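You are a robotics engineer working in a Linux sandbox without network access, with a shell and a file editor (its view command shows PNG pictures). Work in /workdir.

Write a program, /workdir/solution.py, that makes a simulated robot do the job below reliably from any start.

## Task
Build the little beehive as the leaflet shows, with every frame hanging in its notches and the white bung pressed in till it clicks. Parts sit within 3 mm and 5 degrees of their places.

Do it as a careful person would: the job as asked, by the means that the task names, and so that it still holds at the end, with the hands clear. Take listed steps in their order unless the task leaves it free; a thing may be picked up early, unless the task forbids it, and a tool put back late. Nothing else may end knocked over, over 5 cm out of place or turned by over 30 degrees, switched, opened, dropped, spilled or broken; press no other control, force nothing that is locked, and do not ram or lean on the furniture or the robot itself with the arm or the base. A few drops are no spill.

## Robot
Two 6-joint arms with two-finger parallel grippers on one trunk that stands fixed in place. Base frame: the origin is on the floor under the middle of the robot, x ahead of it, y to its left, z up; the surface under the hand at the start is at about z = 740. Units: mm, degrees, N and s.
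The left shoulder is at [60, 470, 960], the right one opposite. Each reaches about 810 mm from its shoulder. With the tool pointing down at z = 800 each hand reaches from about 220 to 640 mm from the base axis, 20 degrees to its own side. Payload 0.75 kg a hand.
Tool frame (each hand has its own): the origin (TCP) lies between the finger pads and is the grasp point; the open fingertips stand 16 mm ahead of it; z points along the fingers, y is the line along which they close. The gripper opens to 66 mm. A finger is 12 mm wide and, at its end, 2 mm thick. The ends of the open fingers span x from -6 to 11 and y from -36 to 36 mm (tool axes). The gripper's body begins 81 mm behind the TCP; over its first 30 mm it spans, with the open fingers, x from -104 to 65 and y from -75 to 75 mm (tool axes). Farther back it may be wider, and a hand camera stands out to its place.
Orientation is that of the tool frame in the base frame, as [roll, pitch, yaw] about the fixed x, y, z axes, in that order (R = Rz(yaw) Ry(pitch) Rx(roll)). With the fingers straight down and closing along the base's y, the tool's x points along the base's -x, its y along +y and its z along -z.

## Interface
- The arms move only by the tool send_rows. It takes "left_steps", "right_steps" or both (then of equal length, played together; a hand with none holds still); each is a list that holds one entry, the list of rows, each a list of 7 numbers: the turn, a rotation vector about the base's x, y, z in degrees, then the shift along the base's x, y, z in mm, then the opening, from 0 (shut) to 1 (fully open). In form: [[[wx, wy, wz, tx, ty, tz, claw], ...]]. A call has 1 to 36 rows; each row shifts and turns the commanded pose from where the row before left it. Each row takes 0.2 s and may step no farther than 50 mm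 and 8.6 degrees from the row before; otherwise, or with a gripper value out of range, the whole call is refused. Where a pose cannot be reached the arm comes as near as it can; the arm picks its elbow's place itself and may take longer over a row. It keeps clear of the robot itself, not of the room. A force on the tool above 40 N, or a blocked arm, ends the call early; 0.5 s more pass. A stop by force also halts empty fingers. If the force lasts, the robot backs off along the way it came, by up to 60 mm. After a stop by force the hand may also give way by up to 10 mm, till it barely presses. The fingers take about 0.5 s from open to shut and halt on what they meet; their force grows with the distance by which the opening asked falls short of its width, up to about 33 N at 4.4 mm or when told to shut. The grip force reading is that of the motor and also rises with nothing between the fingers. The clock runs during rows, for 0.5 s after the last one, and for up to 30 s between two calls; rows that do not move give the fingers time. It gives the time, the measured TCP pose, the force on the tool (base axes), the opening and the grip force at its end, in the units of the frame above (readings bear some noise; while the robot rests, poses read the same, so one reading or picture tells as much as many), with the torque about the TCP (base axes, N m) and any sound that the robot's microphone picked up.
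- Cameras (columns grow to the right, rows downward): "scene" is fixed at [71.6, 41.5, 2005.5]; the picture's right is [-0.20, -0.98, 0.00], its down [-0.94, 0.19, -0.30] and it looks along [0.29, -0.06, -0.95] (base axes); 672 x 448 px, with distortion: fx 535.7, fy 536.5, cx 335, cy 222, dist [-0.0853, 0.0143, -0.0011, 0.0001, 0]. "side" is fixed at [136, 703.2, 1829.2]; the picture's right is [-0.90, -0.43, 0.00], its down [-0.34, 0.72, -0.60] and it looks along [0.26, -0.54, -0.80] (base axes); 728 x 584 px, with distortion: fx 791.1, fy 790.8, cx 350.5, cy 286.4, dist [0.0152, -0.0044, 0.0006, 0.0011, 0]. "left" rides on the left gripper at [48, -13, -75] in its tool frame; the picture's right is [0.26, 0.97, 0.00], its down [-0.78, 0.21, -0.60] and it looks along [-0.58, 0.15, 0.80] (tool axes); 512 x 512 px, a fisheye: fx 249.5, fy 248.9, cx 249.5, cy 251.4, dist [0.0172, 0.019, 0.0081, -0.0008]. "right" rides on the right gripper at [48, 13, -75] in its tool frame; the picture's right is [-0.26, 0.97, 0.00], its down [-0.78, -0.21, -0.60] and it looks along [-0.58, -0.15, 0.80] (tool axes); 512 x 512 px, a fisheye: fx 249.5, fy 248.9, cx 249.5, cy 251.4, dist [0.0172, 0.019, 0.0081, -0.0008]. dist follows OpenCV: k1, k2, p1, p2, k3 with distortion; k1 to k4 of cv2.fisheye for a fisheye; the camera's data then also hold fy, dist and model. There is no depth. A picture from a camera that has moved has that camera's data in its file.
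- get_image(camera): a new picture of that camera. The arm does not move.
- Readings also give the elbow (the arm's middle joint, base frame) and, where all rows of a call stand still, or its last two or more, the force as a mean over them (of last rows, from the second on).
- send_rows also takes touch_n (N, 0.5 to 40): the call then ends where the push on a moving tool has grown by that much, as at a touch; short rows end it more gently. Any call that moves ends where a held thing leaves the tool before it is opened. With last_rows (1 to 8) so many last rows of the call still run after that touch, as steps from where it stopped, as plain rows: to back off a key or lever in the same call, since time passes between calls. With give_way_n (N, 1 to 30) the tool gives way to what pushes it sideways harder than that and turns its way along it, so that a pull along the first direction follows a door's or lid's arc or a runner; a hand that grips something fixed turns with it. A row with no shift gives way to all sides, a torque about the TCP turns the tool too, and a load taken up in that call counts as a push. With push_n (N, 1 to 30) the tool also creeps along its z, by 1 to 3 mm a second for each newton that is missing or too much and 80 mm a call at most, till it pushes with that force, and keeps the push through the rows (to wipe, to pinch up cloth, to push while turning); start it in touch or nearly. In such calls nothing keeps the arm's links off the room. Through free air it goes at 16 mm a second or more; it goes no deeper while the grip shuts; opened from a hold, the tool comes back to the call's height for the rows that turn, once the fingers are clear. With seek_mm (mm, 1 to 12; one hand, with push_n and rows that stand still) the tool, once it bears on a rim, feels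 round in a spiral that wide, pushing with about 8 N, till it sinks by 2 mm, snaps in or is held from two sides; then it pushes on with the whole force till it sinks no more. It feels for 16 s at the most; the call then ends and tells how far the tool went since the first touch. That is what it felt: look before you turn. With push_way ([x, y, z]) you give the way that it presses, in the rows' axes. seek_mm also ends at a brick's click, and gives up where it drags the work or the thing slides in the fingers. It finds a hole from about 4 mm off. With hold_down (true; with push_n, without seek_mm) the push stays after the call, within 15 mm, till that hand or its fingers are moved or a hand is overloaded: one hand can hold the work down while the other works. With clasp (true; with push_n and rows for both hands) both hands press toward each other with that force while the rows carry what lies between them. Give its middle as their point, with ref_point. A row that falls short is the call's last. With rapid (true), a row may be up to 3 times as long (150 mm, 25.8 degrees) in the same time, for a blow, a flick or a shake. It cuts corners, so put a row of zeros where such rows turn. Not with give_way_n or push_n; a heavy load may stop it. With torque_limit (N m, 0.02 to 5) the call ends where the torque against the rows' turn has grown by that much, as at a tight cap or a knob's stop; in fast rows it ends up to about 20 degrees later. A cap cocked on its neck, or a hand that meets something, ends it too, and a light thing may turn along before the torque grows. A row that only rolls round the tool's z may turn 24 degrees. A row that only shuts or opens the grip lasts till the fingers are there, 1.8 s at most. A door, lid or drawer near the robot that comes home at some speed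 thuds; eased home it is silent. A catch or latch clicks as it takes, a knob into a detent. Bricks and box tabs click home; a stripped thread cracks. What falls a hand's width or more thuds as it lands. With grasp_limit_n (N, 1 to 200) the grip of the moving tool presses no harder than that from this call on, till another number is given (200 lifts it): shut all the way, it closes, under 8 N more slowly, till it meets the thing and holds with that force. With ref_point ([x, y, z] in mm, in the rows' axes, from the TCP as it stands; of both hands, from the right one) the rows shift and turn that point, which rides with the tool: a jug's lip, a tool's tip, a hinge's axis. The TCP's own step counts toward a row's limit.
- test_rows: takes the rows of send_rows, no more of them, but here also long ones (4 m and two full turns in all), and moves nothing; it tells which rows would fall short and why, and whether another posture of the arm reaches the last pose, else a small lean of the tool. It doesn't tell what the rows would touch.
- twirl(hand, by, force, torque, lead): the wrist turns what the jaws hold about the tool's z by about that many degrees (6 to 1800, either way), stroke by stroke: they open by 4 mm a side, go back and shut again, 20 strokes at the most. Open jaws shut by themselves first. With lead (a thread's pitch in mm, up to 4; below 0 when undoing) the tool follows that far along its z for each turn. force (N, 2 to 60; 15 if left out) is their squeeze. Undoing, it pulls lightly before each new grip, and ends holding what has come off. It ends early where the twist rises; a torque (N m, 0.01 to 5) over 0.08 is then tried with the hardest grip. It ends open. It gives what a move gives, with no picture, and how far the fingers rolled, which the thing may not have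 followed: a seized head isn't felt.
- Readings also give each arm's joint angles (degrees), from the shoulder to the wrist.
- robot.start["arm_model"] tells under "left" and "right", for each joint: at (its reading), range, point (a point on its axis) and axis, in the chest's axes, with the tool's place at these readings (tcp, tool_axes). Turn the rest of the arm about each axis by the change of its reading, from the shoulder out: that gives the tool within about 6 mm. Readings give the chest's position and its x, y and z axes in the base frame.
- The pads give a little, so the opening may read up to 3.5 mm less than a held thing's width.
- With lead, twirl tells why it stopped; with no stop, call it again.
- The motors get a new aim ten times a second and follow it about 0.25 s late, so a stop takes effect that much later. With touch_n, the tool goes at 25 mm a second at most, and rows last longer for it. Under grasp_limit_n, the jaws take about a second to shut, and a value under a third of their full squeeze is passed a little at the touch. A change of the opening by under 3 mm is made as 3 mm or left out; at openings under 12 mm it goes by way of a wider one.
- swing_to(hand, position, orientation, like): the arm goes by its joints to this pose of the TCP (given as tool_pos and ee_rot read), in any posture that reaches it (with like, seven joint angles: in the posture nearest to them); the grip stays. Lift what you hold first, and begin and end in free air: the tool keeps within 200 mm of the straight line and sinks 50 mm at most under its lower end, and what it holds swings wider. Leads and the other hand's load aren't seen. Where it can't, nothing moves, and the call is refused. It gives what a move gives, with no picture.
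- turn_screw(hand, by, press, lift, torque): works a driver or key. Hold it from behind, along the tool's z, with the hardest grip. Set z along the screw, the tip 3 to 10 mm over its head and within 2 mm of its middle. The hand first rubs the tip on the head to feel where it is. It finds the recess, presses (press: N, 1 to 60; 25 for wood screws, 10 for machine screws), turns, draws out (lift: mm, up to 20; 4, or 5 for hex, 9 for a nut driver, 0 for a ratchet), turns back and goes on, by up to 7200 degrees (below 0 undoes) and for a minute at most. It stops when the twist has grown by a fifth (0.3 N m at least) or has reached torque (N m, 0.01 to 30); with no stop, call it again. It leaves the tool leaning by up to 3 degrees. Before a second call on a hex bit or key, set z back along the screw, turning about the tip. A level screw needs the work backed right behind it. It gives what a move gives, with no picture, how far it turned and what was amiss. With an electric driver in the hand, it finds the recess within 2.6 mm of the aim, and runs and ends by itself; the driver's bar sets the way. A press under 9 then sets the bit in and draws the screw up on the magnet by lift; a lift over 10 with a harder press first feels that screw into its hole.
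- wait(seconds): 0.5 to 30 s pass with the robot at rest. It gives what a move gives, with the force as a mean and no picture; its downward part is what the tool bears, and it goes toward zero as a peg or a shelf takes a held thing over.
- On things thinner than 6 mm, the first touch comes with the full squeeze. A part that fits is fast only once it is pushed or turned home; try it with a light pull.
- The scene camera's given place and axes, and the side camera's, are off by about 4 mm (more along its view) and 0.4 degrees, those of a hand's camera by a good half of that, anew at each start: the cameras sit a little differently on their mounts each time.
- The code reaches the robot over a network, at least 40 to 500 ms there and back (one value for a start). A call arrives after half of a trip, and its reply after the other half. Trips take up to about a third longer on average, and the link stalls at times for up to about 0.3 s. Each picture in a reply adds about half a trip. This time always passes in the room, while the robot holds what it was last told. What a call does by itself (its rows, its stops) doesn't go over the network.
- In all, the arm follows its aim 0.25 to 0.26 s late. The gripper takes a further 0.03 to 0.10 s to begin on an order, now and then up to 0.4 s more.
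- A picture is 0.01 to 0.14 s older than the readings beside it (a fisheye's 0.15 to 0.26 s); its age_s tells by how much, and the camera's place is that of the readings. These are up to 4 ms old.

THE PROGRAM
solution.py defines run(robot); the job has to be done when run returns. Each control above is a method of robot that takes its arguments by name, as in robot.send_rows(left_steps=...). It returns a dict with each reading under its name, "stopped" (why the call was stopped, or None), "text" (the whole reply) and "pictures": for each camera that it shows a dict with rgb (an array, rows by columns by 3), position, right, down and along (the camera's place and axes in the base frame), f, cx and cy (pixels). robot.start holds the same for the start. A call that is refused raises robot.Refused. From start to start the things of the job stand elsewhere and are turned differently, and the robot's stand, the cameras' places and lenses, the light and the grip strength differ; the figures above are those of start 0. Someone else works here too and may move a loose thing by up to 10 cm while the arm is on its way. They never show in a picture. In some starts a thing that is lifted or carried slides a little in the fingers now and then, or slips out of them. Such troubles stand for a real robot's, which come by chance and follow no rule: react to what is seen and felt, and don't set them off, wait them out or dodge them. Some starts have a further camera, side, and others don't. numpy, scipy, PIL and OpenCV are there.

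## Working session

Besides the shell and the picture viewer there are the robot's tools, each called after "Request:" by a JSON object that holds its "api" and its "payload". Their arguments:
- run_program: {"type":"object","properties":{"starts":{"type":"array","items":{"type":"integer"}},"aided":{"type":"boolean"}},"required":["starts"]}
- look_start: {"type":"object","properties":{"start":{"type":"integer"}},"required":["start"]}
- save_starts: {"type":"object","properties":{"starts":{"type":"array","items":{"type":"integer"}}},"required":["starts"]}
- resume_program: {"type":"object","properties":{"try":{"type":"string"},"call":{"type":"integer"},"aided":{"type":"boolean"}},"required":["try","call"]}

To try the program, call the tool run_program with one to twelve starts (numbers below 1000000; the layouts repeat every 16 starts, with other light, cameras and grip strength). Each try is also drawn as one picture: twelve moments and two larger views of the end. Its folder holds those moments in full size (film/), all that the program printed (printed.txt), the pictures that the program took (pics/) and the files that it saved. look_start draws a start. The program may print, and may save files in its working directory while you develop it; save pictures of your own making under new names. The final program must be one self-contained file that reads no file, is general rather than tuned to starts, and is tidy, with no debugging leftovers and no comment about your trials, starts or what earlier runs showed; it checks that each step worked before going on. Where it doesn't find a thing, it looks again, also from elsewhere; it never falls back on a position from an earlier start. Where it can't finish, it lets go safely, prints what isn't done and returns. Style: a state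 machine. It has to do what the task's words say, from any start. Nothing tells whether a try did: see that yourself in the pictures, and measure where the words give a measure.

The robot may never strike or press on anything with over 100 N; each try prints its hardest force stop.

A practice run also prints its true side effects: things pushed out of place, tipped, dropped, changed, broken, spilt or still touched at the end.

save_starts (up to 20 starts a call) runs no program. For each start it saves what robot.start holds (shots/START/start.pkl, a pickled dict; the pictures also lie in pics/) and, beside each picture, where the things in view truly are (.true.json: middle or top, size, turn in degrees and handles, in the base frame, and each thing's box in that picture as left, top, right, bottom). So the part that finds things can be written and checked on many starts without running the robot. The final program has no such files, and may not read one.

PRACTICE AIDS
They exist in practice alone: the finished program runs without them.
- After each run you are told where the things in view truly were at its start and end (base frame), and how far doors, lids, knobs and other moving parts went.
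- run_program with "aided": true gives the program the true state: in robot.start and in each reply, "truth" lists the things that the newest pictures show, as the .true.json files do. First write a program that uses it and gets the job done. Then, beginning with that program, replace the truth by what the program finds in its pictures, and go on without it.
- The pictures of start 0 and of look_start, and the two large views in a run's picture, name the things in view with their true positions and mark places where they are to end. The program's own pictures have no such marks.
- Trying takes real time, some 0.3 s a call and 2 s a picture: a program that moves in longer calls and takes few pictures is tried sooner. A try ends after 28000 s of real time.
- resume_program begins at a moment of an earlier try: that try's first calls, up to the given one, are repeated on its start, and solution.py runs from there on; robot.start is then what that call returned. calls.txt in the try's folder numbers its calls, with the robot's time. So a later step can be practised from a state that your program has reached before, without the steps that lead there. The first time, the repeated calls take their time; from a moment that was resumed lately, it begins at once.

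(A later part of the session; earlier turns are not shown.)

```bash
cd /workdir; cat src/g_grips.py src/h_plan.py
```

```text
# ---------------------------------------------------------------------------------------------------- seats and grips

Station = collections.namedtuple('Station', 'height within along lean free spare', defaults=(0, 0, False, 0))


class Seat:
    """A part's place: the poses that count, the stations on the way down to it, how far the part may slide
    home by itself, and the kind of part whose play moves the place."""

    def __init__(self, kind, place, yaws, approach, slide=0, guide=None):
        self.kind, self.axes, self.poses = kind, place, [place @ turned(z=yaw) for yaw in yaws]
        self.approach, self.above, self.slide, self.guide = approach, approach[0].height, slide, guide

    def stations(self, place, slide, side=1):
        """The stations down to where the part is let go, with its poses; a leaning part leads with one side's corner."""
        side = side if self.approach[0].lean else 1
        last = Station(slide, 2.5, spare=max(self.slide - slide - 4, 0))
        return [(s, self.axes @ at(side * s.along, 0, s.height) @ turned(y=side * s.lean) @ inverse(self.axes) @ place)
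                for s in [s for s in self.approach if s.height > slide + 4] + [last]]

    def hive(self):
        """What stands before this part goes in."""
        return [(shape_of('floor'), np.eye(4))] + [(shape_of(s.kind), s.poses[0]) for s in LEAFLET[:LEAFLET.index(self)]]


def in_air(height, within, along=0, lean=0):
    return Station(height, within, along, lean, True)


def corner_first(lean):
    """One corner enters its groove, is moved to the groove's back, and the other corner follows."""
    return [in_air(140, 1.0, -2.5, lean), in_air(127.5, 1.8, -2, lean), in_air(125.5, 1.0, 0.6, lean),
            Station(112, 2.5, 0.5, 0.6 * lean), Station(88, 2.5), Station(45, 2.5)]


EITHER = (0, 180)
LEAFLET = [
    Seat('side wall', at(0, 62, FLOOR_TOP), [0], corner_first(3.5), slide=40),
    Seat('side wall', at(0, -62, FLOOR_TOP), [0], corner_first(3.5), slide=40),
    Seat('end wall', at(107, 0, FLOOR_TOP, -90), EITHER, corner_first(5.5), slide=40),
    Seat('entrance wall', at(-107, 0, FLOOR_TOP, -90), [0], corner_first(5.5), slide=40),
    Seat('gate', at(-114.5, 0, FLOOR_TOP), [-90],
         [in_air(112, 3, -9), in_air(62, 2, -5, -3), in_air(42, 1.0, -0.5, -3), Station(38, 1.5, 1, -3), Station(26, 2.5, 0.6, -2)],
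         slide=12, guide='entrance wall'),
    Seat('feeder', at(77, 0, FLOOR_TOP), EITHER, [in_air(140, 2, -5), in_air(106, 1.2, -5), in_air(70, 2, -2), in_air(11, 0.8)],
         slide=3),
    Seat('excluder', at(EXCLUDER_NOTCH, 0, WALL_TOP), EITHER, [in_air(106, 1.2), in_air(70, 1.8), in_air(13, 0.9)],
         slide=4, guide='side wall'),
    *(Seat('frame', at(x, 0, WALL_TOP), EITHER, [in_air(98, 1.8), in_air(50, 2.5), in_air(13, 0.9)], slide=4, guide='side wall')
      for x in FRAME_NOTCHES),
    Seat('crown board', at(z=WALL_TOP), [0], [in_air(45, 2.5), in_air(31, 1.3), Station(17, 2.5)]),
    Seat('bung', at(HOLE_X, 0, WALL_TOP), range(0, 360, 30), [in_air(35, 2), in_air(10, 0.7)], guide='crown board'),
    Seat('roof', at(z=POST_TOP - 30), EITHER, [in_air(50, 3), in_air(36, 1.6), in_air(5, 1.2)]),
]
# The height at which the free hand's camera aims while a part goes in, and how near it may come.
WATCHING = {'gate': (50, 150), 'crown board': (110, 210), 'roof': (90, 270)}

# Ridges to take a thing by: middle of the top, yaw, width, places along it, depth of the tips, depth per cos(tilt).
HANDLES = {
    'side wall': [((0, 0, 100), 0, 10, range(-75, 76, 15), 20, 12)],
    'end wall': [((0, 0, 100), 0, 10, range(-40, 41, 10), 12, 12)],
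    'entrance wall': [((0, 0, 100), 0, 10, range(-40, 41, 10), 12, 12)],
    'gate': [((0, -9, 51.5), 90, 24, [0], 10, 3)],
    'feeder': [((0, 0, 84), 0, 11, (-5, 0, 5), 10, 3), ((15.5, 0, 84), 90, 2.6, (-20, 20), 12, 3),
               ((-15.5, 0, 84), 90, 2.6, (-20, 20), 12, 3)],
    'excluder': [((0, 0, 0), 90, 8, range(-40, 41, 10), 9, 4)],
    'frame': [((0, 0, 0), 90, 18, range(-40, 41, 10), 8, 3)],
    'crown board': [((0, 0, 21.6), 0, 16, range(-20, 21, 10), 13, 0)],
    'bung': [((0, 0, 19.6), yaw, 30, [0], 9.5, 0) for yaw in range(0, 180, 30)],
    'roof': [((0, 0, 55), 0, 17, range(-20, 21, 5), 15.5, 0)],
    'floor': [((x, y, POST_TOP), yaw, 23.4, (0, 6, 12), 20, 3) for x in (-107, 107) for y in (-62, 62) for yaw in (0, 90)],
}
WEIGHT = {'side wall': 1.0, 'end wall': 0.55, 'entrance wall': 0.55, 'feeder': 0.6, 'crown board': 1.0, 'roof': 3.0,
          'floor': 10.0}
TILTS = (-20, 0, 10, 20, 30, 40, 50, 60, 68)
HOVER = 55
MOST_BURDEN = 1420


class Grip:
    """Where the tool is in a thing's axes while it holds the thing, with the fingers shut on it or loosely round it."""

    def __init__(self, tool, width, cost=0, shut=True):
        self.tool, self.width, self.cost, self.shut = tool, width, cost, shut

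    def room(self, T, obstacles, gap):
        """The gripper's clearance, opened by this gap, while the thing is at T."""
        return clearance(apply(T @ self.tool, hand_skin(round(min(self.width + gap, FULL_OPENING)))), obstacles, 8)


@functools.lru_cache(None)
def grips_of(kind):
    grips = []
    for top, yaw, width, places, depth, more in HANDLES[kind]:
        for side, place, tilt in itertools.product((0, 180), places, TILTS):
            sin, cos = np.sin(np.radians(tilt)), np.cos(np.radians(tilt))
            tool = at(*top, yaw + side) @ tool_pose((place, 0, 5.5 * abs(sin) - depth - more * cos), 0, tilt)
            lever = norm((tool @ PAD)[:2, 3] - (top[:2] if kind == 'floor' else 0)) * WEIGHT.get(kind, 0.4)
            grip = Grip(tool, width, (lever / 50) ** 2 + ((tilt - 15) / 55) ** 2)
            if grip.room(np.eye(4), [(shape_of(kind), np.eye(4))], 5) > 1:
                grips.append(grip)
    return grips


@functools.lru_cache(None)
def ways_into(seat):
    """(grip, the part's pose in the hive, the height at which the fingers let go, cost) for all that fit."""
    ways = []
    for grip, T in itertools.product(grips_of(seat.kind), seat.poses):
        for slide in np.unique(np.linspace(0, seat.slide, 5 if seat.slide > 10 else 2)):
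            room = grip.room(at(z=slide) @ T, seat.hive, 4)
            if room > 1:
                ways.append((grip, T, slide, grip.cost + 0.4 * slide / max(seat.slide, 1) + max(0, 4 - room) / 6))
                break
    return ways


def effort(q):
    """The cost of working in these postures."""
    awkward = strain(q)
    return np.where(awkward < 1, 2 * awkward ** 4, np.inf)


def picks_of(arm, part, obstacles):
    """The cost, and the part's lean, for each grip by which an arm can take a part from where it is.
    A wall that is too far away can be tipped toward the arm in its rack."""
    grips, picks = grips_of(part.kind), {}
    tools = np.array([grip.tool for grip in grips])
    in_rack = part.root.kind == 'rack'
    lift = 25 if in_rack or part.root.kind in ('block', part.kind) else 100
    for lean in (0, -7, 7, -13, 13) if in_rack else (0,):
        T = part.pose @ turned(x=lean)
        low, high = (arm.posture(T @ at(z=z) @ tools) for z in (0, lift))
        costs = np.maximum(effort(low), effort(high)) / 2 + (lean / 8) ** 2
        if not part.parent:
            costs[burden(low, part) > MOST_BURDEN] = np.inf
        for grip, cost in zip(grips, costs):
            if (cost < picks.get(grip, [np.inf])[0] and grip.room(T, obstacles, 12 + 3.5 * abs(lean)) > 1.5
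                    and grip.room(at(z=HOVER) @ T, obstacles, FULL_OPENING) > 6):
                picks[grip] = cost, lean
    return picks


def hooks_of(kind):
    """Grips that are rolled toward either finger: too skew to lift a thing, but good to draw it over the table."""
    hooks = []
    for grip, roll in itertools.product(grips_of(kind), (-30, -20, -10, 0, 10, 20, 30)):
        rise = (grip.width / 2 + 7) * abs(np.sin(np.radians(roll)))
        tool = at(z=rise) @ grip.tool @ pose(FINGERTIP, (roll, 0, 0)) @ pose(-FINGERTIP)
        hooks.append(Grip(tool, grip.width + abs(roll) / 4, grip.cost + (roll / 20) ** 2, shut=not roll))
    return hooks


# ---------------------------------------------------------------------------------------------------- planning

HIVE_MIDDLE = at(x=-20)


def outline(shape, T):
    return cv2.convexHull(np.float32(apply(T, shape.corners)[:, :2]))[:, 0]


class TableMap:
    """How far each spot lies from some (shape, pose) pairs, and from just beyond the table's edge."""
    CELL = 2.0

    def __init__(self, obstacles, table):
        free = np.zeros(np.int32(np.ptp(WORK_AREA, axis=0) / self.CELL)[::-1], np.uint8)
        cv2.fillConvexPoly(free, self.cells(table), 1)
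        free = cv2.dilate(free, np.ones((11, 11)))
        for shape, T in obstacles:
            cv2.fillConvexPoly(free, self.cells(outline(shape, T)), 0)
        self.distance = (ndimage.distance_transform_edt(free) - ndimage.distance_transform_edt(1 - free)) * self.CELL

    def cells(self, spots):
        return np.int32(np.rint((np.clip(spots, WORK_AREA[0], WORK_AREA[1] - self.CELL) - WORK_AREA[0]) / self.CELL))

    def room(self, stands, half):
        """The clearance of a rectangle with these half sizes at each stand (x, y, yaw)."""
        grid = np.array(list(itertools.product(*(np.linspace(-h, h, int(h / 8) + 2) for h in half))))
        grid = grid[(abs(grid) == half).any(1) | (np.arange(len(grid)) % 3 == 0)]
        cos, sin = np.cos(np.radians(stands[:, 2])), np.sin(np.radians(stands[:, 2]))
        least = np.inf
        for x, y in grid:
            i, j = self.cells(stands[:, :2] + np.c_[cos * x - sin * y, sin * x + cos * y]).T
            least = np.minimum(least, self.distance[j, i])
        return least


class HiveRoutes:
    """All stands (x, y, yaw) of the hive's middle on a grid, and the cost of sliding it between them."""
    AXES = (np.arange(310, 721, 10.0), np.arange(-330, 201, 10.0), np.arange(-180, 180, 7.5))
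    HALF = (139, 74)
    SHIFT_COST = 1.5

    def __init__(self, table, start):
        axes = [axis + value - axis[abs(axis - value).argmin()] for axis, value in zip(self.AXES, start)]
        stands = np.stack(np.meshgrid(*axes, indexing='ij'), -1)
        room = table.room(stands.reshape(-1, 3), self.HALF).reshape(stands.shape[:3])
        free = room >= min(5, table.room(start[None], self.HALF)[0] - 1)
        self.stands, self.toll = stands[free], 1 + np.maximum(0, 16 - room[free]) ** 2 / 30
        self.here = norm(self.stands - start, axis=1).argmin()
        number = np.pad(np.where(free, np.cumsum(free).reshape(free.shape) - 1, -1), ((1, 1), (1, 1), (0, 0)),
                        constant_values=-1)
        joins = []
        for step in list(itertools.product((-1, 0, 1), repeat=3))[:13]:
            other = np.roll(number, step, (0, 1, 2))
            a, b = number[(number >= 0) & (other >= 0)], other[(number >= 0) & (other >= 0)]
            joins.append((norm(np.multiply(step, (0.04, 0.04, 0.1))) * (self.toll[a] + self.toll[b]) / 2, a, b))
        cost, a, b = map(np.concatenate, zip(*joins))
        count = len(self.stands)
        self.graph = sparse.csr_matrix((np.r_[cost, cost], (np.r_[a, b], np.r_[b, a])), (count, count + 1))

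    def cheapest(self, costs):
        """The least total of steps that have these costs by stand, and the route that leads to each step."""
        ahead, count, choices = 0, len(self.stands), []
        for number, cost in reversed(list(enumerate(costs))):
            staying = ahead + np.minimum(cost, OUT_OF_REACH) + 0.01
            graph = sparse.vstack([self.graph * (1 + 0.04 * number), sparse.csr_matrix(np.r_[staying, 0])])
            moving, toward = csgraph.dijkstra(graph, indices=count, return_predecessors=True)
            ahead = np.minimum(staying, moving[:count] + self.SHIFT_COST)
            choices.insert(0, (ahead < staying, toward))
        path, routes = [self.here], []
        for moves, toward in choices:
            path = path[-1:]
            while moves[path[0]] and toward[path[-1]] != count:
                path.append(toward[path[-1]])
            routes.append(np.c_[self.stands[path, :2], np.unwrap(self.stands[path, 2], period=360)])
        return ahead[self.here], routes

    def plan(self, steps):
        """The cheapest routes, leaving out stands at which the hand would meet something."""
        costs = [step.cost(self.stands) for step in steps]
        for _ in range(12):
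            total, routes = self.cheapest(costs)
            extras = [min(step.best(hive_at(route[-1]))[0], OUT_OF_REACH) - cost[self.near(route[-1]).argmin()]
                      for step, route, cost in zip(steps, routes, costs)]
            if max(extras) < 2:
                break
            for extra, route, cost in zip(extras, routes, costs):
                cost += (extra >= 2) * extra * (self.near(route[-1]) < 25)
        return total + sum(extra for extra in extras if extra >= 2), routes

    def near(self, stand):
        return np.hypot(norm(self.stands[:, :2] - stand[:2], axis=1), 2 * wrap(self.stands[:, 2] - stand[2]))


def stand_of(T):
    return np.r_[(T @ HIVE_MIDDLE)[:2, 3], yaw_of(T)]


def hive_at(stand):
    return at(*stand[:2], TABLE_Z, stand[2]) @ inverse(HIVE_MIDDLE)


OUT_OF_REACH = 50.0
Way = collections.namedtuple('Way', 'arm grip lean place slide cost')


class Reach:
    """What the best of some ways into a seat costs an arm, by the hive's distance and turn from its shoulder."""
    DISTANCES, TURNS = np.arange(380, 860, 10), np.arange(-180, 181, 5)
    HIVES = np.array([hive_at((d, 0, t)) for d, t in itertools.product(DISTANCES, TURNS)])

    def __init__(self, arm, seat, ways):
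        self.arm, self.ways = arm, ways
        self.tools = np.array([[at(z=z) @ way.place @ way.grip.tool for z in (way.slide, seat.above)] for way in ways])
        best = np.full(len(self.HIVES), OUT_OF_REACH)
        for way, tools in zip(ways, np.round(at(z=-SHOULDER[arm.side][2]) @ self.tools, 6) + 0):
            best = np.minimum(best, way.cost + self.efforts(tools.tobytes()))
        self.table = best.reshape(len(self.DISTANCES), -1)

    @staticmethod
    @functools.lru_cache(None)
    def efforts(tools):
        return np.float16(effort(joints_for(Reach.HIVES @ np.frombuffer(tools).reshape(2, 1, 4, 4))).max(0))

    def cost(self, stands, margin=6):
        x, y = (stands[:, :2] - self.arm.shoulder.pose[:2, 3]).T
        turn = wrap(stands[:, 2] - np.degrees(np.arctan2(y, x)))
        cells = [(np.hypot(x, y) + margin - self.DISTANCES[0]) / 10, (turn - self.TURNS[0]) / 5]
        return ndimage.map_coordinates(self.table, cells, order=1, cval=OUT_OF_REACH)

    def priced(self, hive):
        return [(way.cost + cost, way) for way, cost in zip(self.ways, effort(self.arm.posture(hive @ self.tools)).max(1))]


class Step:
    """A part, its seat, and the ways in which the arms can take it there past some obstacles."""

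    def __init__(self, arms, seat, part, obstacles, failures):
        self.seat, self.part, self.obstacles = seat, part, obstacles
        picks = [picks_of(arm, part, obstacles) for arm in arms]
        self.too_far = not any(grip in pick for pick in picks for grip, *_ in ways_into(seat))
        if self.too_far:        # it will be drawn nearer first
            nearest = min(arms, key=lambda arm: apart(arm.shoulder.pose, part.pose)[0])
            picks = [dict.fromkeys(grips_of(part.kind) if arm is nearest else [], (0, 0)) for arm in arms]
        ways = [[Way(arm, grip, pick[grip][1], place, slide, cost + pick[grip][0] + failures[arm, grip])
                 for grip, place, slide, cost in ways_into(seat) if grip in pick] for arm, pick in zip(arms, picks)]
        self.reaches = [Reach(arm, seat, own) for arm, own in zip(arms, ways) if own]

    def cost(self, stands):
        return np.min([reach.cost(stands) for reach in self.reaches], 0)

    def best(self, hive):
        """The cheapest way that is free with the hive at this pose, and its cost."""
        built = [(shape, hive @ T) for shape, T in self.seat.hive]
        for cost, way in sorted((priced for reach in self.reaches for priced in reach.priced(hive)), key=lambda p: p[0]):
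            if (cost < np.inf and way.grip.room(hive @ at(z=way.slide) @ way.place, self.obstacles, 8) > 5
                    and (self.too_far or self.part.root.kind == 'floor' or way.grip.room(self.part.pose, built, 24) > 5
                         and way.grip.room(at(z=HOVER) @ self.part.pose, built, FULL_OPENING) > 5)):
                return cost, way
        return np.inf, None
```

```bash
cd /workdir; cat src/j_hands.py src/k_job.py
```

```text
# ---------------------------------------------------------------------------------------------------- handling

IN_HAND = np.array([0.8, 0.02, 0.8, 0.04, 1.6, 0.04])     # a held thing slides along the pads and swivels on them
RATTLE = (0.4, 0.4, 0, 0, 0, 0.2)
SLID = np.array([3, 3, 0, 0, 0, 3.5])


def play_of(part):
    """How far from its seat a part may settle when it is let go; what hangs, hangs plumb."""
    return np.array([1, 1, 2, 1, 0.25 if part.kind in ('frame', 'excluder') else 1, 1])


def misfit(part, goal):
    """How far, at most, a part's corners lie beside and above where they would be at the goal."""
    rim = part.shape.corners * (1, 1, 0) * (part.kind != 'bung')
    miss = apply(part.pose, rim) - apply(goal, rim)
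    return norm(miss[:, :2], axis=1).max(), miss[:, 2].max()


class Hands(Bench):
    """Taking, sliding, steering and letting go of things."""

    def widest_gap(self, grip, T, gaps, obstacles):
        return max(gaps, key=lambda gap: min(grip.room(T, obstacles, gap), 3) + gap / 20)

    def reach_for(self, arm, body, grip, lean=0):
        """Puts the open fingers round a thing."""
        def goal(height):
            return arm.within_reach(at(z=height) @ body.pose @ turned(x=lean) @ grip.tool)

        tips = inverse(grip.tool) @ pose(apply(grip.tool, FINGERTIP))
        if body is self.hive or apart(self.other(arm).tool.pose, goal(0))[0] < 330:
            self.park(self.other(arm))
        self.post(arm, goal(HOVER))
        self.confirm(arm, body)
        if not lean:
            arm.opening = min(grip.width + self.widest_gap(grip, body.pose, (8, 12, 18, 24), self.obstacles()), FULL_OPENING)
        for height in (38, 0):
            arm.guide(tips, goal(height) @ tips)
        self.confirm(arm, body, POOR_MATCH)
        if apart(arm.tool.pose @ tips, goal(0) @ tips)[0] > 1.2:
            arm.guide(tips, goal(0) @ tips)
        if apart(arm.tool.pose @ tips, goal(0) @ tips)[0] > (7 if body.root.kind == 'rack' else 4.5):
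            raise Setback(f'the fingers did not get round the {body.kind}')

    def shut_on(self, arm, body, grip):
        arm.relax()
        arm.open_to(0)
        if not max(grip.width - 4.5, 0.5) < arm.width < grip.width + 3:
            self.doubtful.append(body.root)
            raise Setback(f'the fingers missed the {body.kind}')

    def let_go(self, arm):
        """Opens as far as there is room, and rises clear."""
        arm.relax()
        here = Grip(arm.tool.pose, arm.width + 1)
        arm.open_to(here.width + self.widest_gap(here, np.eye(4), (4, 7, 10, 16), self.obstacles()))
        arm.load = None
        arm.rise(45)

    def slide(self, body, grips, path):
        """Slides a thing over the table along as much of a path as one grip allows."""
        others, options = self.obstacles(body), []
        for arm, grip in itertools.product(self.arms, grips):
            costs = effort(arm.posture(path @ grip.tool))
            count = np.r_[costs, np.inf].argmax()
            if count > 1:
                options.append((grip.cost + costs[:count].max() + self.failures[arm, grip], count, arm, grip))
        best = np.inf, 0, None, None
        for cost, count, arm, grip in sorted(options, key=lambda option: option[0]):
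            if cost < best[0] and min(grip.room(body.pose, self.obstacles(), 10),
                                      grip.room(at(z=HOVER) @ body.pose, others, FULL_OPENING) - 5) > 0.8:
                count = next((i for i in range(count) if grip.room(path[i], others, 16) < 6), count)
                cost += (count < len(path)) * 3 * len(path) / max(count - 1, 1e-9)
                best = min(best, (cost, count, arm, grip), key=lambda option: option[0])
        _, count, arm, grip = best
        if count < 2:
            raise Setback(f'no hand can slide the {body.kind}')
        self.failures[arm, grip] += 1
        self.reach_for(arm, body, grip)
        if grip.shut:
            self.shut_on(arm, body, grip)
        else:
            arm.open_to(grip.width + 5)
        pivot, lag = at(*(grip.tool @ PAD)[:3, 3]), np.eye(4)
        doubt = Doubt(body, SLID, [turned(z=angle) for angle in (-7, 7, -14, 14)], pivot)
        stretches, urge = np.array_split(path[1:count], (count + 3) // 5), np.zeros(6)
        for stretch in stretches + [path[count - 1:count]] * 2:
            postures = arm.line(*(stretch @ lag @ grip.tool), spacing=12)
            body.hand_to(arm.tool)
            try:
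                arm.follow(postures, urge)
            finally:
                body.put(None, flat(body.pose, TABLE_Z), 2 * ON_TABLE)
                body.loosen(SLID, pivot)
            self.look([arm], doubt)
            skew = inverse(body.pose @ pivot) @ arm.tool.pose @ inverse(grip.tool) @ pivot
            twist, slip = yaw_of(skew), norm(skew[:2, 3])
            lag, urge = pivot @ turned(z=twist) @ inverse(pivot), 0.9 * (urge + postures[-1] - arm.joints.reading)
            distance, angle = apart(body.pose, path[count - 1])
            dev_slide(self, arm, body, grip, stretch[-1])  # DEV
            if distance < 6 and angle < 3:
                self.failures[arm, grip] -= 1
                break
            working_loose = abs(twist) > 20 or grip.shut and (slip > 10 or arm.width > grip.width + 3)
            if working_loose or norm(arm.force) > 28 or self.agreement(body) < GOOD_MATCH - 0.1:
                break
        self.let_go(arm)
        body.loosen(SLID, pivot)
        for part in self.group(body):
            part.loosen(RATTLE)
        arm.open_to(FULL_OPENING)
        self.look([arm], doubt)
        if not self.sees(body):
            self.doubtful.append(body)

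    def post_watcher(self, arm, spot, tools, side, nearest):
        """Brings the free hand to where its camera sees a spot, clear of the working hand's poses, if it can."""
        watcher = self.other(arm)
        try:
            self.post(watcher, self.view_of(watcher, spot, self.hive, tools, side, nearest, lowest=0))
            return [watcher, arm]
        except Setback:
            if not watcher.command_known:
                raise
            self.park(watcher)
            return [arm]

    def watch(self, eyes, part, slip=1):
        """Looks where a held part is now. False if the pictures should show it and don't."""
        pad, down = inverse(part.local) @ PAD, -part.parent.pose[2, :3] * (1, 0, 1)
        guesses = [np.eye(4), pose(8 * down), pose(16 * down)] + [turned(y=angle) for angle in (-13, 13, -26, 26)]
        part.loosen(slip * IN_HAND, pad)
        self.look(eyes, Doubt(self.hive, 4 * ON_TABLE), Doubt(part, 4 * IN_HAND, guesses, pad))
        return part.match > POOR_MATCH or part.shown < 25

    def steer(self, eyes, goal, station):
        """Brings a held part to a pose (a function of the belief) by sight. False if it snags on the way."""
        arm = eyes[-1]
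        part, grasp, high = arm.load, arm.load.local, 0
        for _ in range(4):
            arm.guide(part.local, goal(), station.free, insist=high > 2, within=0.6 * station.within)
            self.hive.loosen((0.3 if station.free else 0.6) * ON_TABLE)
            if not self.watch(eyes, part, 0.5 if station.free else 1):
                return False
            aside, high = misfit(part, goal())
            dev_steer(self, arm, goal())  # DEV
            if aside < station.within and high < 2 + min(station.spare, 5):
                return True
            if high > 3 and (misfit(part, arm.tool.pose @ grasp)[1] > 2.5 or arm.force[2] > 12):
                break
        return aside < station.within + 1 and high < 3 + station.spare


# ---------------------------------------------------------------------------------------------------- the job

class Job(Hands):
    """The state machine. Each state is a method that returns the next one."""
    PATIENCE = 12

    def __init__(self, robot):
        super().__init__(robot)
        self.fitted, self.failures, self.setbacks = {}, collections.Counter(), 0
        self.resume, self.carries, self.presses = self.survey, 0, 0
        self.routes = self.part = self.way = self.seat = self.base = self.home = self.eyes = None

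    def run(self):
        state = self.survey
        while state:
            dev_state(self, state)  # DEV
            try:
                state = state()
            except (Setback, self.robot.Refused) as trouble:
                print('Setback:', trouble)
                dev_trouble(self, trouble)  # DEV
                self.setbacks += self.PATIENCE // 2 if isinstance(trouble, Lost) else 1
                state = self.recover if self.setbacks < 2 * self.PATIENCE else None
        missing = [seat.kind for seat in LEAFLET if seat not in self.fitted]
        print('Not fitted: ' + ', '.join(missing) if missing else 'The hive is built.')

    # ------------------------------------------------------------------------------------------------ deciding

    def survey(self):
        """Finds everything from above."""
        for arm in self.arms:
            if not arm.camera.checked:
                picture = Picture(self.robot.start['pictures'][arm.side], arm.camera)
                arm.camera.checked = Sighting(picture, [arm.tool]).match_fingers(self.rng)
            arm.swing(arm.parked)
        for name in self.fixed_cameras:
            picture = self.picture(name)
            if name == 'scene':
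                self.table = table_outline(picture)
            self.find(picture, [root for root in self.roots() if not root.found])
        return self.calibrate

    def calibrate(self):
        """Learns from near views how far the arms are from their readings, and confirms each thing."""
        unsure = [root for root in self.roots() if root.kind != 'leaflet']
        for arm in self.arms:
            marks, views = [root for root in self.roots() if root.found and root.kind not in ('leaflet', 'bung')], 0
            for mark in sorted(marks, key=lambda root: (root is not self.hive) * apart(root.pose, arm.shoulder.pose)[0]):
                if views < 2:
                    self.inspect(arm, mark)
                    views += arm.calibrated
                    unsure = [root for root in unsure if not views or root.shown < 60 or self.agreement(root) < 0.65]
            if not arm.calibrated:
                raise Lost(f"the {arm.side} hand's camera doesn't recognise the kit")
            self.review()
        for root in sorted(unsure, key=lambda root: (not root.found, root.pose[1, 3])):
            if root.shown < 60 or self.agreement(root) < 0.65:
                self.locate(root)
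        return self.choose

    def review(self):
        """Finds again whatever is no longer where it was."""
        if self.doubtful:
            self.park_both()
        picture = self.picture('scene')
        for root in self.roots():
            root.loosen(0.5 * ON_TABLE)
        self.match(picture)
        dev_match(self, picture)  # DEV
        gone = [root for root in self.roots()
                if root in self.doubtful or root.shown and self.agreement(root) < 0.3 and root.kind != 'leaflet']
        if gone:
            self.doubtful += [root for root in self.find(picture, gone, SHIFTED) if root not in self.doubtful]
        while self.doubtful and all(arm.calibrated for arm in self.arms):
            self.locate(self.doubtful[-1])
            self.doubtful.pop()

    def steps_ahead(self):
        """The open seats in the leaflet's order, each with the handiest part that is left for it."""
        steps, taken = [], []
        for seat in LEAFLET[len(self.fitted):]:
            parts = [body for body in self.bodies if body.kind == seat.kind and body not in (*self.fitted.values(), *taken)]
            taken.append(min(parts, key=lambda part: (part.root is not self.hive, part.local[1, 3], -part.local[0, 3])
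                             if part.kind == 'side wall' else (part.root is not self.hive, -part.local[0, 3])))
            steps.append(Step(self.arms, seat, taken[-1], self.obstacles(self.hive, *taken), self.failures))
        return steps

    def table_map(self, *without):
        return TableMap(placed(self.besides(*without)), self.table)

    def choose(self):
        """Plans where the hive must stand for each part, and picks what to do first."""
        self.resume = self.choose
        if len(self.fitted) == len(LEAFLET) or self.setbacks >= self.PATIENCE:
            return self.finish
        self.review()
        steps, stand = self.steps_ahead(), stand_of(self.hive.pose)
        self.part = steps[0].part
        if steps[0].too_far:
            return self.draw_near
        total, self.routes = HiveRoutes(self.table_map(self.hive), stand).plan(steps)
        small = [root for root in self.roots() if root.kind in ('feeder', 'bung')]
        if small and total > 6:
            cheaper, routes = HiveRoutes(self.table_map(self.hive, *small), stand).plan(steps)
            if cheaper + 5 < total:
                self.routes = routes
                for self.part in small:
                    if len(routes[0]) > 1 and TableMap(placed([self.part]), WHOLE_AREA).room(routes[0], HiveRoutes.HALF).min() < 6:
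                        return self.set_aside
        dev_plan(self, total, steps)  # DEV
        if len(self.routes[0]) > 1:
            return self.slide_hive
        self.part, self.seat, self.base, self.way = steps[0].part, steps[0].seat, self.hive, steps[0].best(self.hive.pose)[1]
        if self.way is None:
            raise Lost(f'no hand can bring the {self.part.kind} to its place')
        return self.take

    # ------------------------------------------------------------------------------------------------ making room

    def slide_hive(self):
        self.setbacks += 0.5
        route = self.routes[0]
        route[1:-1] = (route[:-2] + 2 * route[1:-1] + route[2:]) / 4
        self.slide(self.hive, grips_of('floor'), np.array([hive_at(stand) for stand in route]))
        return self.choose

    def draw_near(self):
        """Hooks a part that is too far away to be lifted, and draws it toward the arm."""
        part = self.part
        if part.parent:
            raise Lost(f'no hand reaches the {part.kind}')
        self.setbacks += 0.5
        toward = unit((self.nearest_arm(part.pose[:3, 3]).shoulder.pose - part.pose)[:2, 3])
        path = np.array([at(*distance * toward) @ part.pose for distance in range(0, 111, 10)])
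        room = self.table_map(part).room(np.c_[path[:, :2, 3], np.full(len(path), yaw_of(part.pose))], part.shape.bounds[1, :2])
        self.slide(part, hooks_of(part.kind), path[:max(np.r_[room < min(room[0], 8), True].argmax(), 3)])
        return self.choose

    def set_aside(self):
        """Picks a handy spot, off all the hive's routes, for a small part that is in their way."""
        part, obstacles = self.part, self.obstacles(self.part)
        swept = [(self.hive.shape, hive_at(stand)) for stand in np.vstack(self.routes)]
        spots = np.array(list(itertools.product(range(230, 760, 15), range(-600, 500, 15), range(0, 360, 30))), float)
        room = TableMap(placed(self.besides(part)) + swept, self.table).room(spots, part.shape.bounds[1, :2])
        roomiest = np.argsort(self.rng.random(len(room)) * 5 - np.minimum(room, 45))[:1500]
        places, room = np.array([at(x, y, TABLE_Z, yaw) for x, y, yaw in spots[roomiest]]), room[roomiest]
        options = []
        for arm in self.arms:
            efforts = {grip: effort(arm.posture(places @ grip.tool)) for grip in grips_of(part.kind)}
            unhandy = 2 * np.minimum(list(efforts.values()), 2).mean(0) + (30 / np.clip(room, 1, 60)) ** 2
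            for grip, (cost, _) in picks_of(arm, part, obstacles).items():
                costs = grip.cost + cost + self.failures[arm, grip] + efforts[grip] + unhandy
                options += [Way(arm, grip, 0, places[i], 0, costs[i]) for i in np.argsort(costs)[:30] if costs[i] < 30]
        for self.way in sorted(options, key=lambda way: way.cost):
            if self.way.grip.room(self.way.place, obstacles, 16) > 5:
                self.seat, self.base = Seat(part.kind, self.way.place, [0], [in_air(20, 3)]), None
                return self.take
        raise Lost(f'there is no room to set the {part.kind} aside')

    # ------------------------------------------------------------------------------------------------ fitting a part

    def take(self):
        arm, grip, part = self.way.arm, self.way.grip, self.part
        self.failures[arm, grip] += 1
        self.reach_for(arm, part, grip, self.way.lean)
        self.shut_on(arm, part, grip)
        if part.parent is not self.hive:
            self.home = part.parent, flat(part.local, part.local[2, 3])
        part.root.loosen(ON_TABLE)
        skew = inverse(arm.tool.pose @ PAD) @ part.pose @ turned(x=self.way.lean) @ grip.tool @ PAD
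        squared = pose(skew[:3, 3] * (1, 0, 1), turn_of(skew) * (0, 1, 0))
        part.put(arm.tool, PAD @ squared @ inverse(grip.tool @ PAD), (0.05,) * 6)
        part.loosen((0, 0.3, 0, 0.5, 0, 0.5), grip.tool @ PAD)
        arm.load, arm.clicks, self.resume, self.carries, self.presses = part, 0, self.carry, 0, 0
        self.watch([arm], part, 2)
        arm.guide(part.local, part.pose @ at(z=22))
        return self.carry

    def holds(self):
        return self.way.arm.width > max(self.way.grip.width - 5, 0.5)

    def is_push_fit(self):
        return self.part.kind == 'bung' and self.base is self.hive

    def base_pose(self):
        """The pose of what the seat belongs to, shifted by the play of the parts that guide into it."""
        guides = [(part.local @ inverse(seat.poses[0]), seat) for seat, part in self.fitted.items() if seat.kind == self.seat.guide]
        if not guides:
            return self.base.pose if self.base else np.eye(4)
        spots = np.array([self.seat.poses[0][:3, 3] + (0, seat.poses[0][1, 3], 0) for _, seat in guides])
        shifts = np.array([apply(T, spot) for (T, _), spot in zip(guides, spots)]) - spots
        yaw = -np.degrees(shifts[:, 0] @ spots[:, 1] / (spots[:, 1] @ spots[:, 1] + 1e-9))
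        return self.base.pose @ at(*(spots + shifts).mean(0)[:2], 0, yaw) @ at(*-spots.mean(0)[:2])

    def stations(self):
        """The way down for the part as it now lies in the hand, as far as the gripper has room."""
        arm, part, seat = self.way.arm, self.part, self.seat
        grip, base = Grip(inverse(part.local), self.way.grip.width), self.base_pose()
        slides = np.linspace(self.way.slide, max(seat.slide, self.way.slide), 5)
        slide = next((z for z in slides if grip.room(base @ at(z=z) @ self.way.place, self.obstacles(part), 4) > 0), slides[-1])
        if self.is_push_fit():
            slide = 4.5
        return min((seat.stations(self.way.place, slide, side) for side in (1, -1)),
                   key=lambda stations: max(strain(arm.posture(base @ T @ grip.tool)) for _, T in stations))

    def carry(self):
        """Brings the part over its place, and the other hand's camera beside it."""
        arm, part = self.way.arm, self.part
        if not self.holds():
            raise Setback(f'the {part.kind} has slipped out')
        self.carries += 1
        if self.carries > 2 and self.base is self.hive:
            return self.put_back
        self.watch([arm], part, 2)
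        tools = [self.base_pose() @ T @ inverse(part.local) for _, T in self.stations()]
        self.travel(arm, arm.within_reach(at(z=10) @ tools[0]))
        height, nearest = WATCHING.get(part.kind, (POST_TOP, 150)) if self.base is self.hive else (50, 180)
        spot = np.r_[(self.base_pose() @ self.way.place)[:2, 3], TABLE_Z + height]
        side = -self.hive.pose[:2, 0] if part.kind == 'gate' else (self.carries > 1) * self.rng.normal(size=2)
        self.eyes = self.post_watcher(arm, spot, tools, side, nearest)
        arm.tool.loosen(2 * arm.WOBBLE)
        self.hive.loosen(ON_TABLE)
        saved = self.belief.save()
        self.watch(self.eyes, part, 3)
        if self.base and self.base.shown > 50 and not self.sees(self.base):
            self.belief.restore(saved)
            for name in (self.eyes[0].side, *self.fixed_cameras):
                if self.find(self.picture(name), [self.base], SHIFTED):
                    break
            raise Setback(f'the {self.base.kind} is not where it was')
        return self.insert

    def insert(self):
        """Lowers the part from station to station; where it snags, it is lifted and lowered anew."""
        for attempt in range(4):
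            nudge = at(*self.rng.uniform(-0.8, 0.8, 2) * (attempt + self.carries > 2))
            if all(self.steer(self.eyes, lambda: self.base_pose() @ nudge @ T, station) for station, T in self.stations()):
                if self.is_push_fit():
                    self.way.arm.push(self.part.local, self.base_pose() @ self.way.place)
                return self.release
        raise Setback(f'the {self.part.kind} does not go in')

    def put_back(self):
        """Heads for where the part came from, so that it can be taken anew."""
        self.base, place = self.home
        depth = self.base.shape.bounds[1, 2] - apply(place, self.part.shape.bounds[0])[2] if self.base else 0
        self.seat = Seat(self.part.kind, place, [0], [in_air(depth + 16, 2), in_air(depth + 5, 0.8)])
        self.way = self.way._replace(place=place, slide=1)
        return self.carry

    def release(self):
        self.way.arm.load, self.resume = None, self.check
        self.part.hand_to(self.base)
        place = inverse(self.base.pose) @ self.base_pose() @ self.way.place if self.base else self.way.place
        try:
            self.let_go(self.way.arm)
        finally:
            self.part.put(self.base, place, play_of(self.part) if self.base else 2 * ON_TABLE)
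        return self.check

    def press(self):
        """Presses the bung home and flat with the shut fingertips."""
        arm, bung = self.way.arm, self.part
        self.presses += 1
        self.post(arm, arm.within_reach(at(z=HOVER) @ self.hive.pose @ self.way.place @ self.way.grip.tool))
        self.look([arm])
        top = pose(apply(bung.pose, (0, 0, bung.shape.bounds[1, 2])))
        tips = inverse(arm.tool.pose) @ pose(apply(arm.tool.pose, FINGERTIP + (4, 0, 0)))
        arm.open_to(0)
        arm.guide(tips, at(z=12) @ top)
        arm.guide(tips, at(z=3) @ top)
        arm.push(tips, at(z=-2) @ top, least=23)
        arm.relax()
        arm.rise(45)
        bung.loosen((1, 1, 3, 2, 2, 0))
        return self.check

    def check(self):
        """Looks whether the part sits in its place now that the hand has left it."""
        part = self.part
        stuck = Doubt(part, 2.5 * play_of(part), [at(z=z) for z in (8, 18, 28, 38)]) if self.base else Doubt(part, 6 * ON_TABLE)
        self.hive.loosen(ON_TABLE)
        self.way.arm.open_to(FULL_OPENING)
        self.look(self.eyes, Doubt(self.hive, 4 * ON_TABLE), stuck)
        best = part.match
        for eye in self.arms:
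            if best < GOOD_MATCH:
                self.inspect(eye, part, -part.pose[:2, 1] if part.kind == 'gate' else (0, 0), [stuck])
                best = max(best, part.match)
        if best < (POOR_MATCH + GOOD_MATCH) / 2:
            return self.seek
        distance, angle = apart(part.local, self.way.place)
        dev_check(self, part)  # DEV
        if self.is_push_fit() and distance < 8 and self.presses < (1 if self.way.arm.clicks else 3):
            return self.press
        self.resume = self.choose
        if self.base is self.hive:
            clicked_in = self.is_push_fit() and self.way.arm.clicks
            if distance > (5 if clicked_in else 2.6) or angle > (7 if clicked_in else 4):
                raise Setback(f'the {part.kind} sits {distance:.1f} mm and {angle:.1f} degrees off')
            self.fitted[self.seat], self.setbacks = part, 0
            self.failures.clear()
        return self.choose

    # ------------------------------------------------------------------------------------------------ setbacks and end

    def recover(self):
        """Gets the hands into free air, and goes on from there."""
        for arm in self.arms:
            if arm.load:
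                arm.open_to(0)
                if not self.holds():
                    arm.load.hand_to(None)
                    arm.load, self.resume = None, self.follow_fall
            if arm.load:
                arm.rise(max(TABLE_Z + 160 - apply(arm.load.pose, arm.load.shape.corners)[:, 2].min(), 5))
            elif not self.is_parked(arm):
                self.let_go(arm)
            if not arm.command_known:
                arm.swing(arm.joints.reading)
            arm.joints.loosen(ARM_DRIFT / 2)
        return self.resume if self.setbacks < self.PATIENCE else self.finish

    def follow_fall(self):
        """A part that left the hand right over its stand or its seat has likely fallen into it."""
        for base, place in ((self.base, self.way.place), self.home):
            if base and norm((base.pose @ place - self.part.pose)[:2, 3]) < 20:
                self.part.put(base, place, play_of(self.part))
                self.base, self.way, self.eyes, self.resume = base, self.way._replace(place=place), [self.way.arm], self.check
                return self.check
        return self.seek

    def seek(self):
        """Searches the table for a part that has got away."""
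        self.resume = self.seek
        self.part.put(None, flat(self.part.pose, TABLE_Z), 5 * ON_TABLE)
        self.locate(self.part)
        return self.choose

    def finish(self):
        """Sets down whatever is still held, and takes the hands clear."""
        for arm in self.arms:
            if arm.load:
                points = np.vstack([apply(arm.load.pose, skin(arm.load.kind)), apply(arm.tool.pose, hand_skin(round(arm.width)))])
                arm.rise(next(z for z in itertools.count(0, -2) if clearance(points + (0, 0, z), self.obstacles(arm.tool)) < 2))
                arm.load.hand_to(None)
                self.let_go(arm)
        self.park_both()
        return None


def run(robot):
    Job(robot).run()
```

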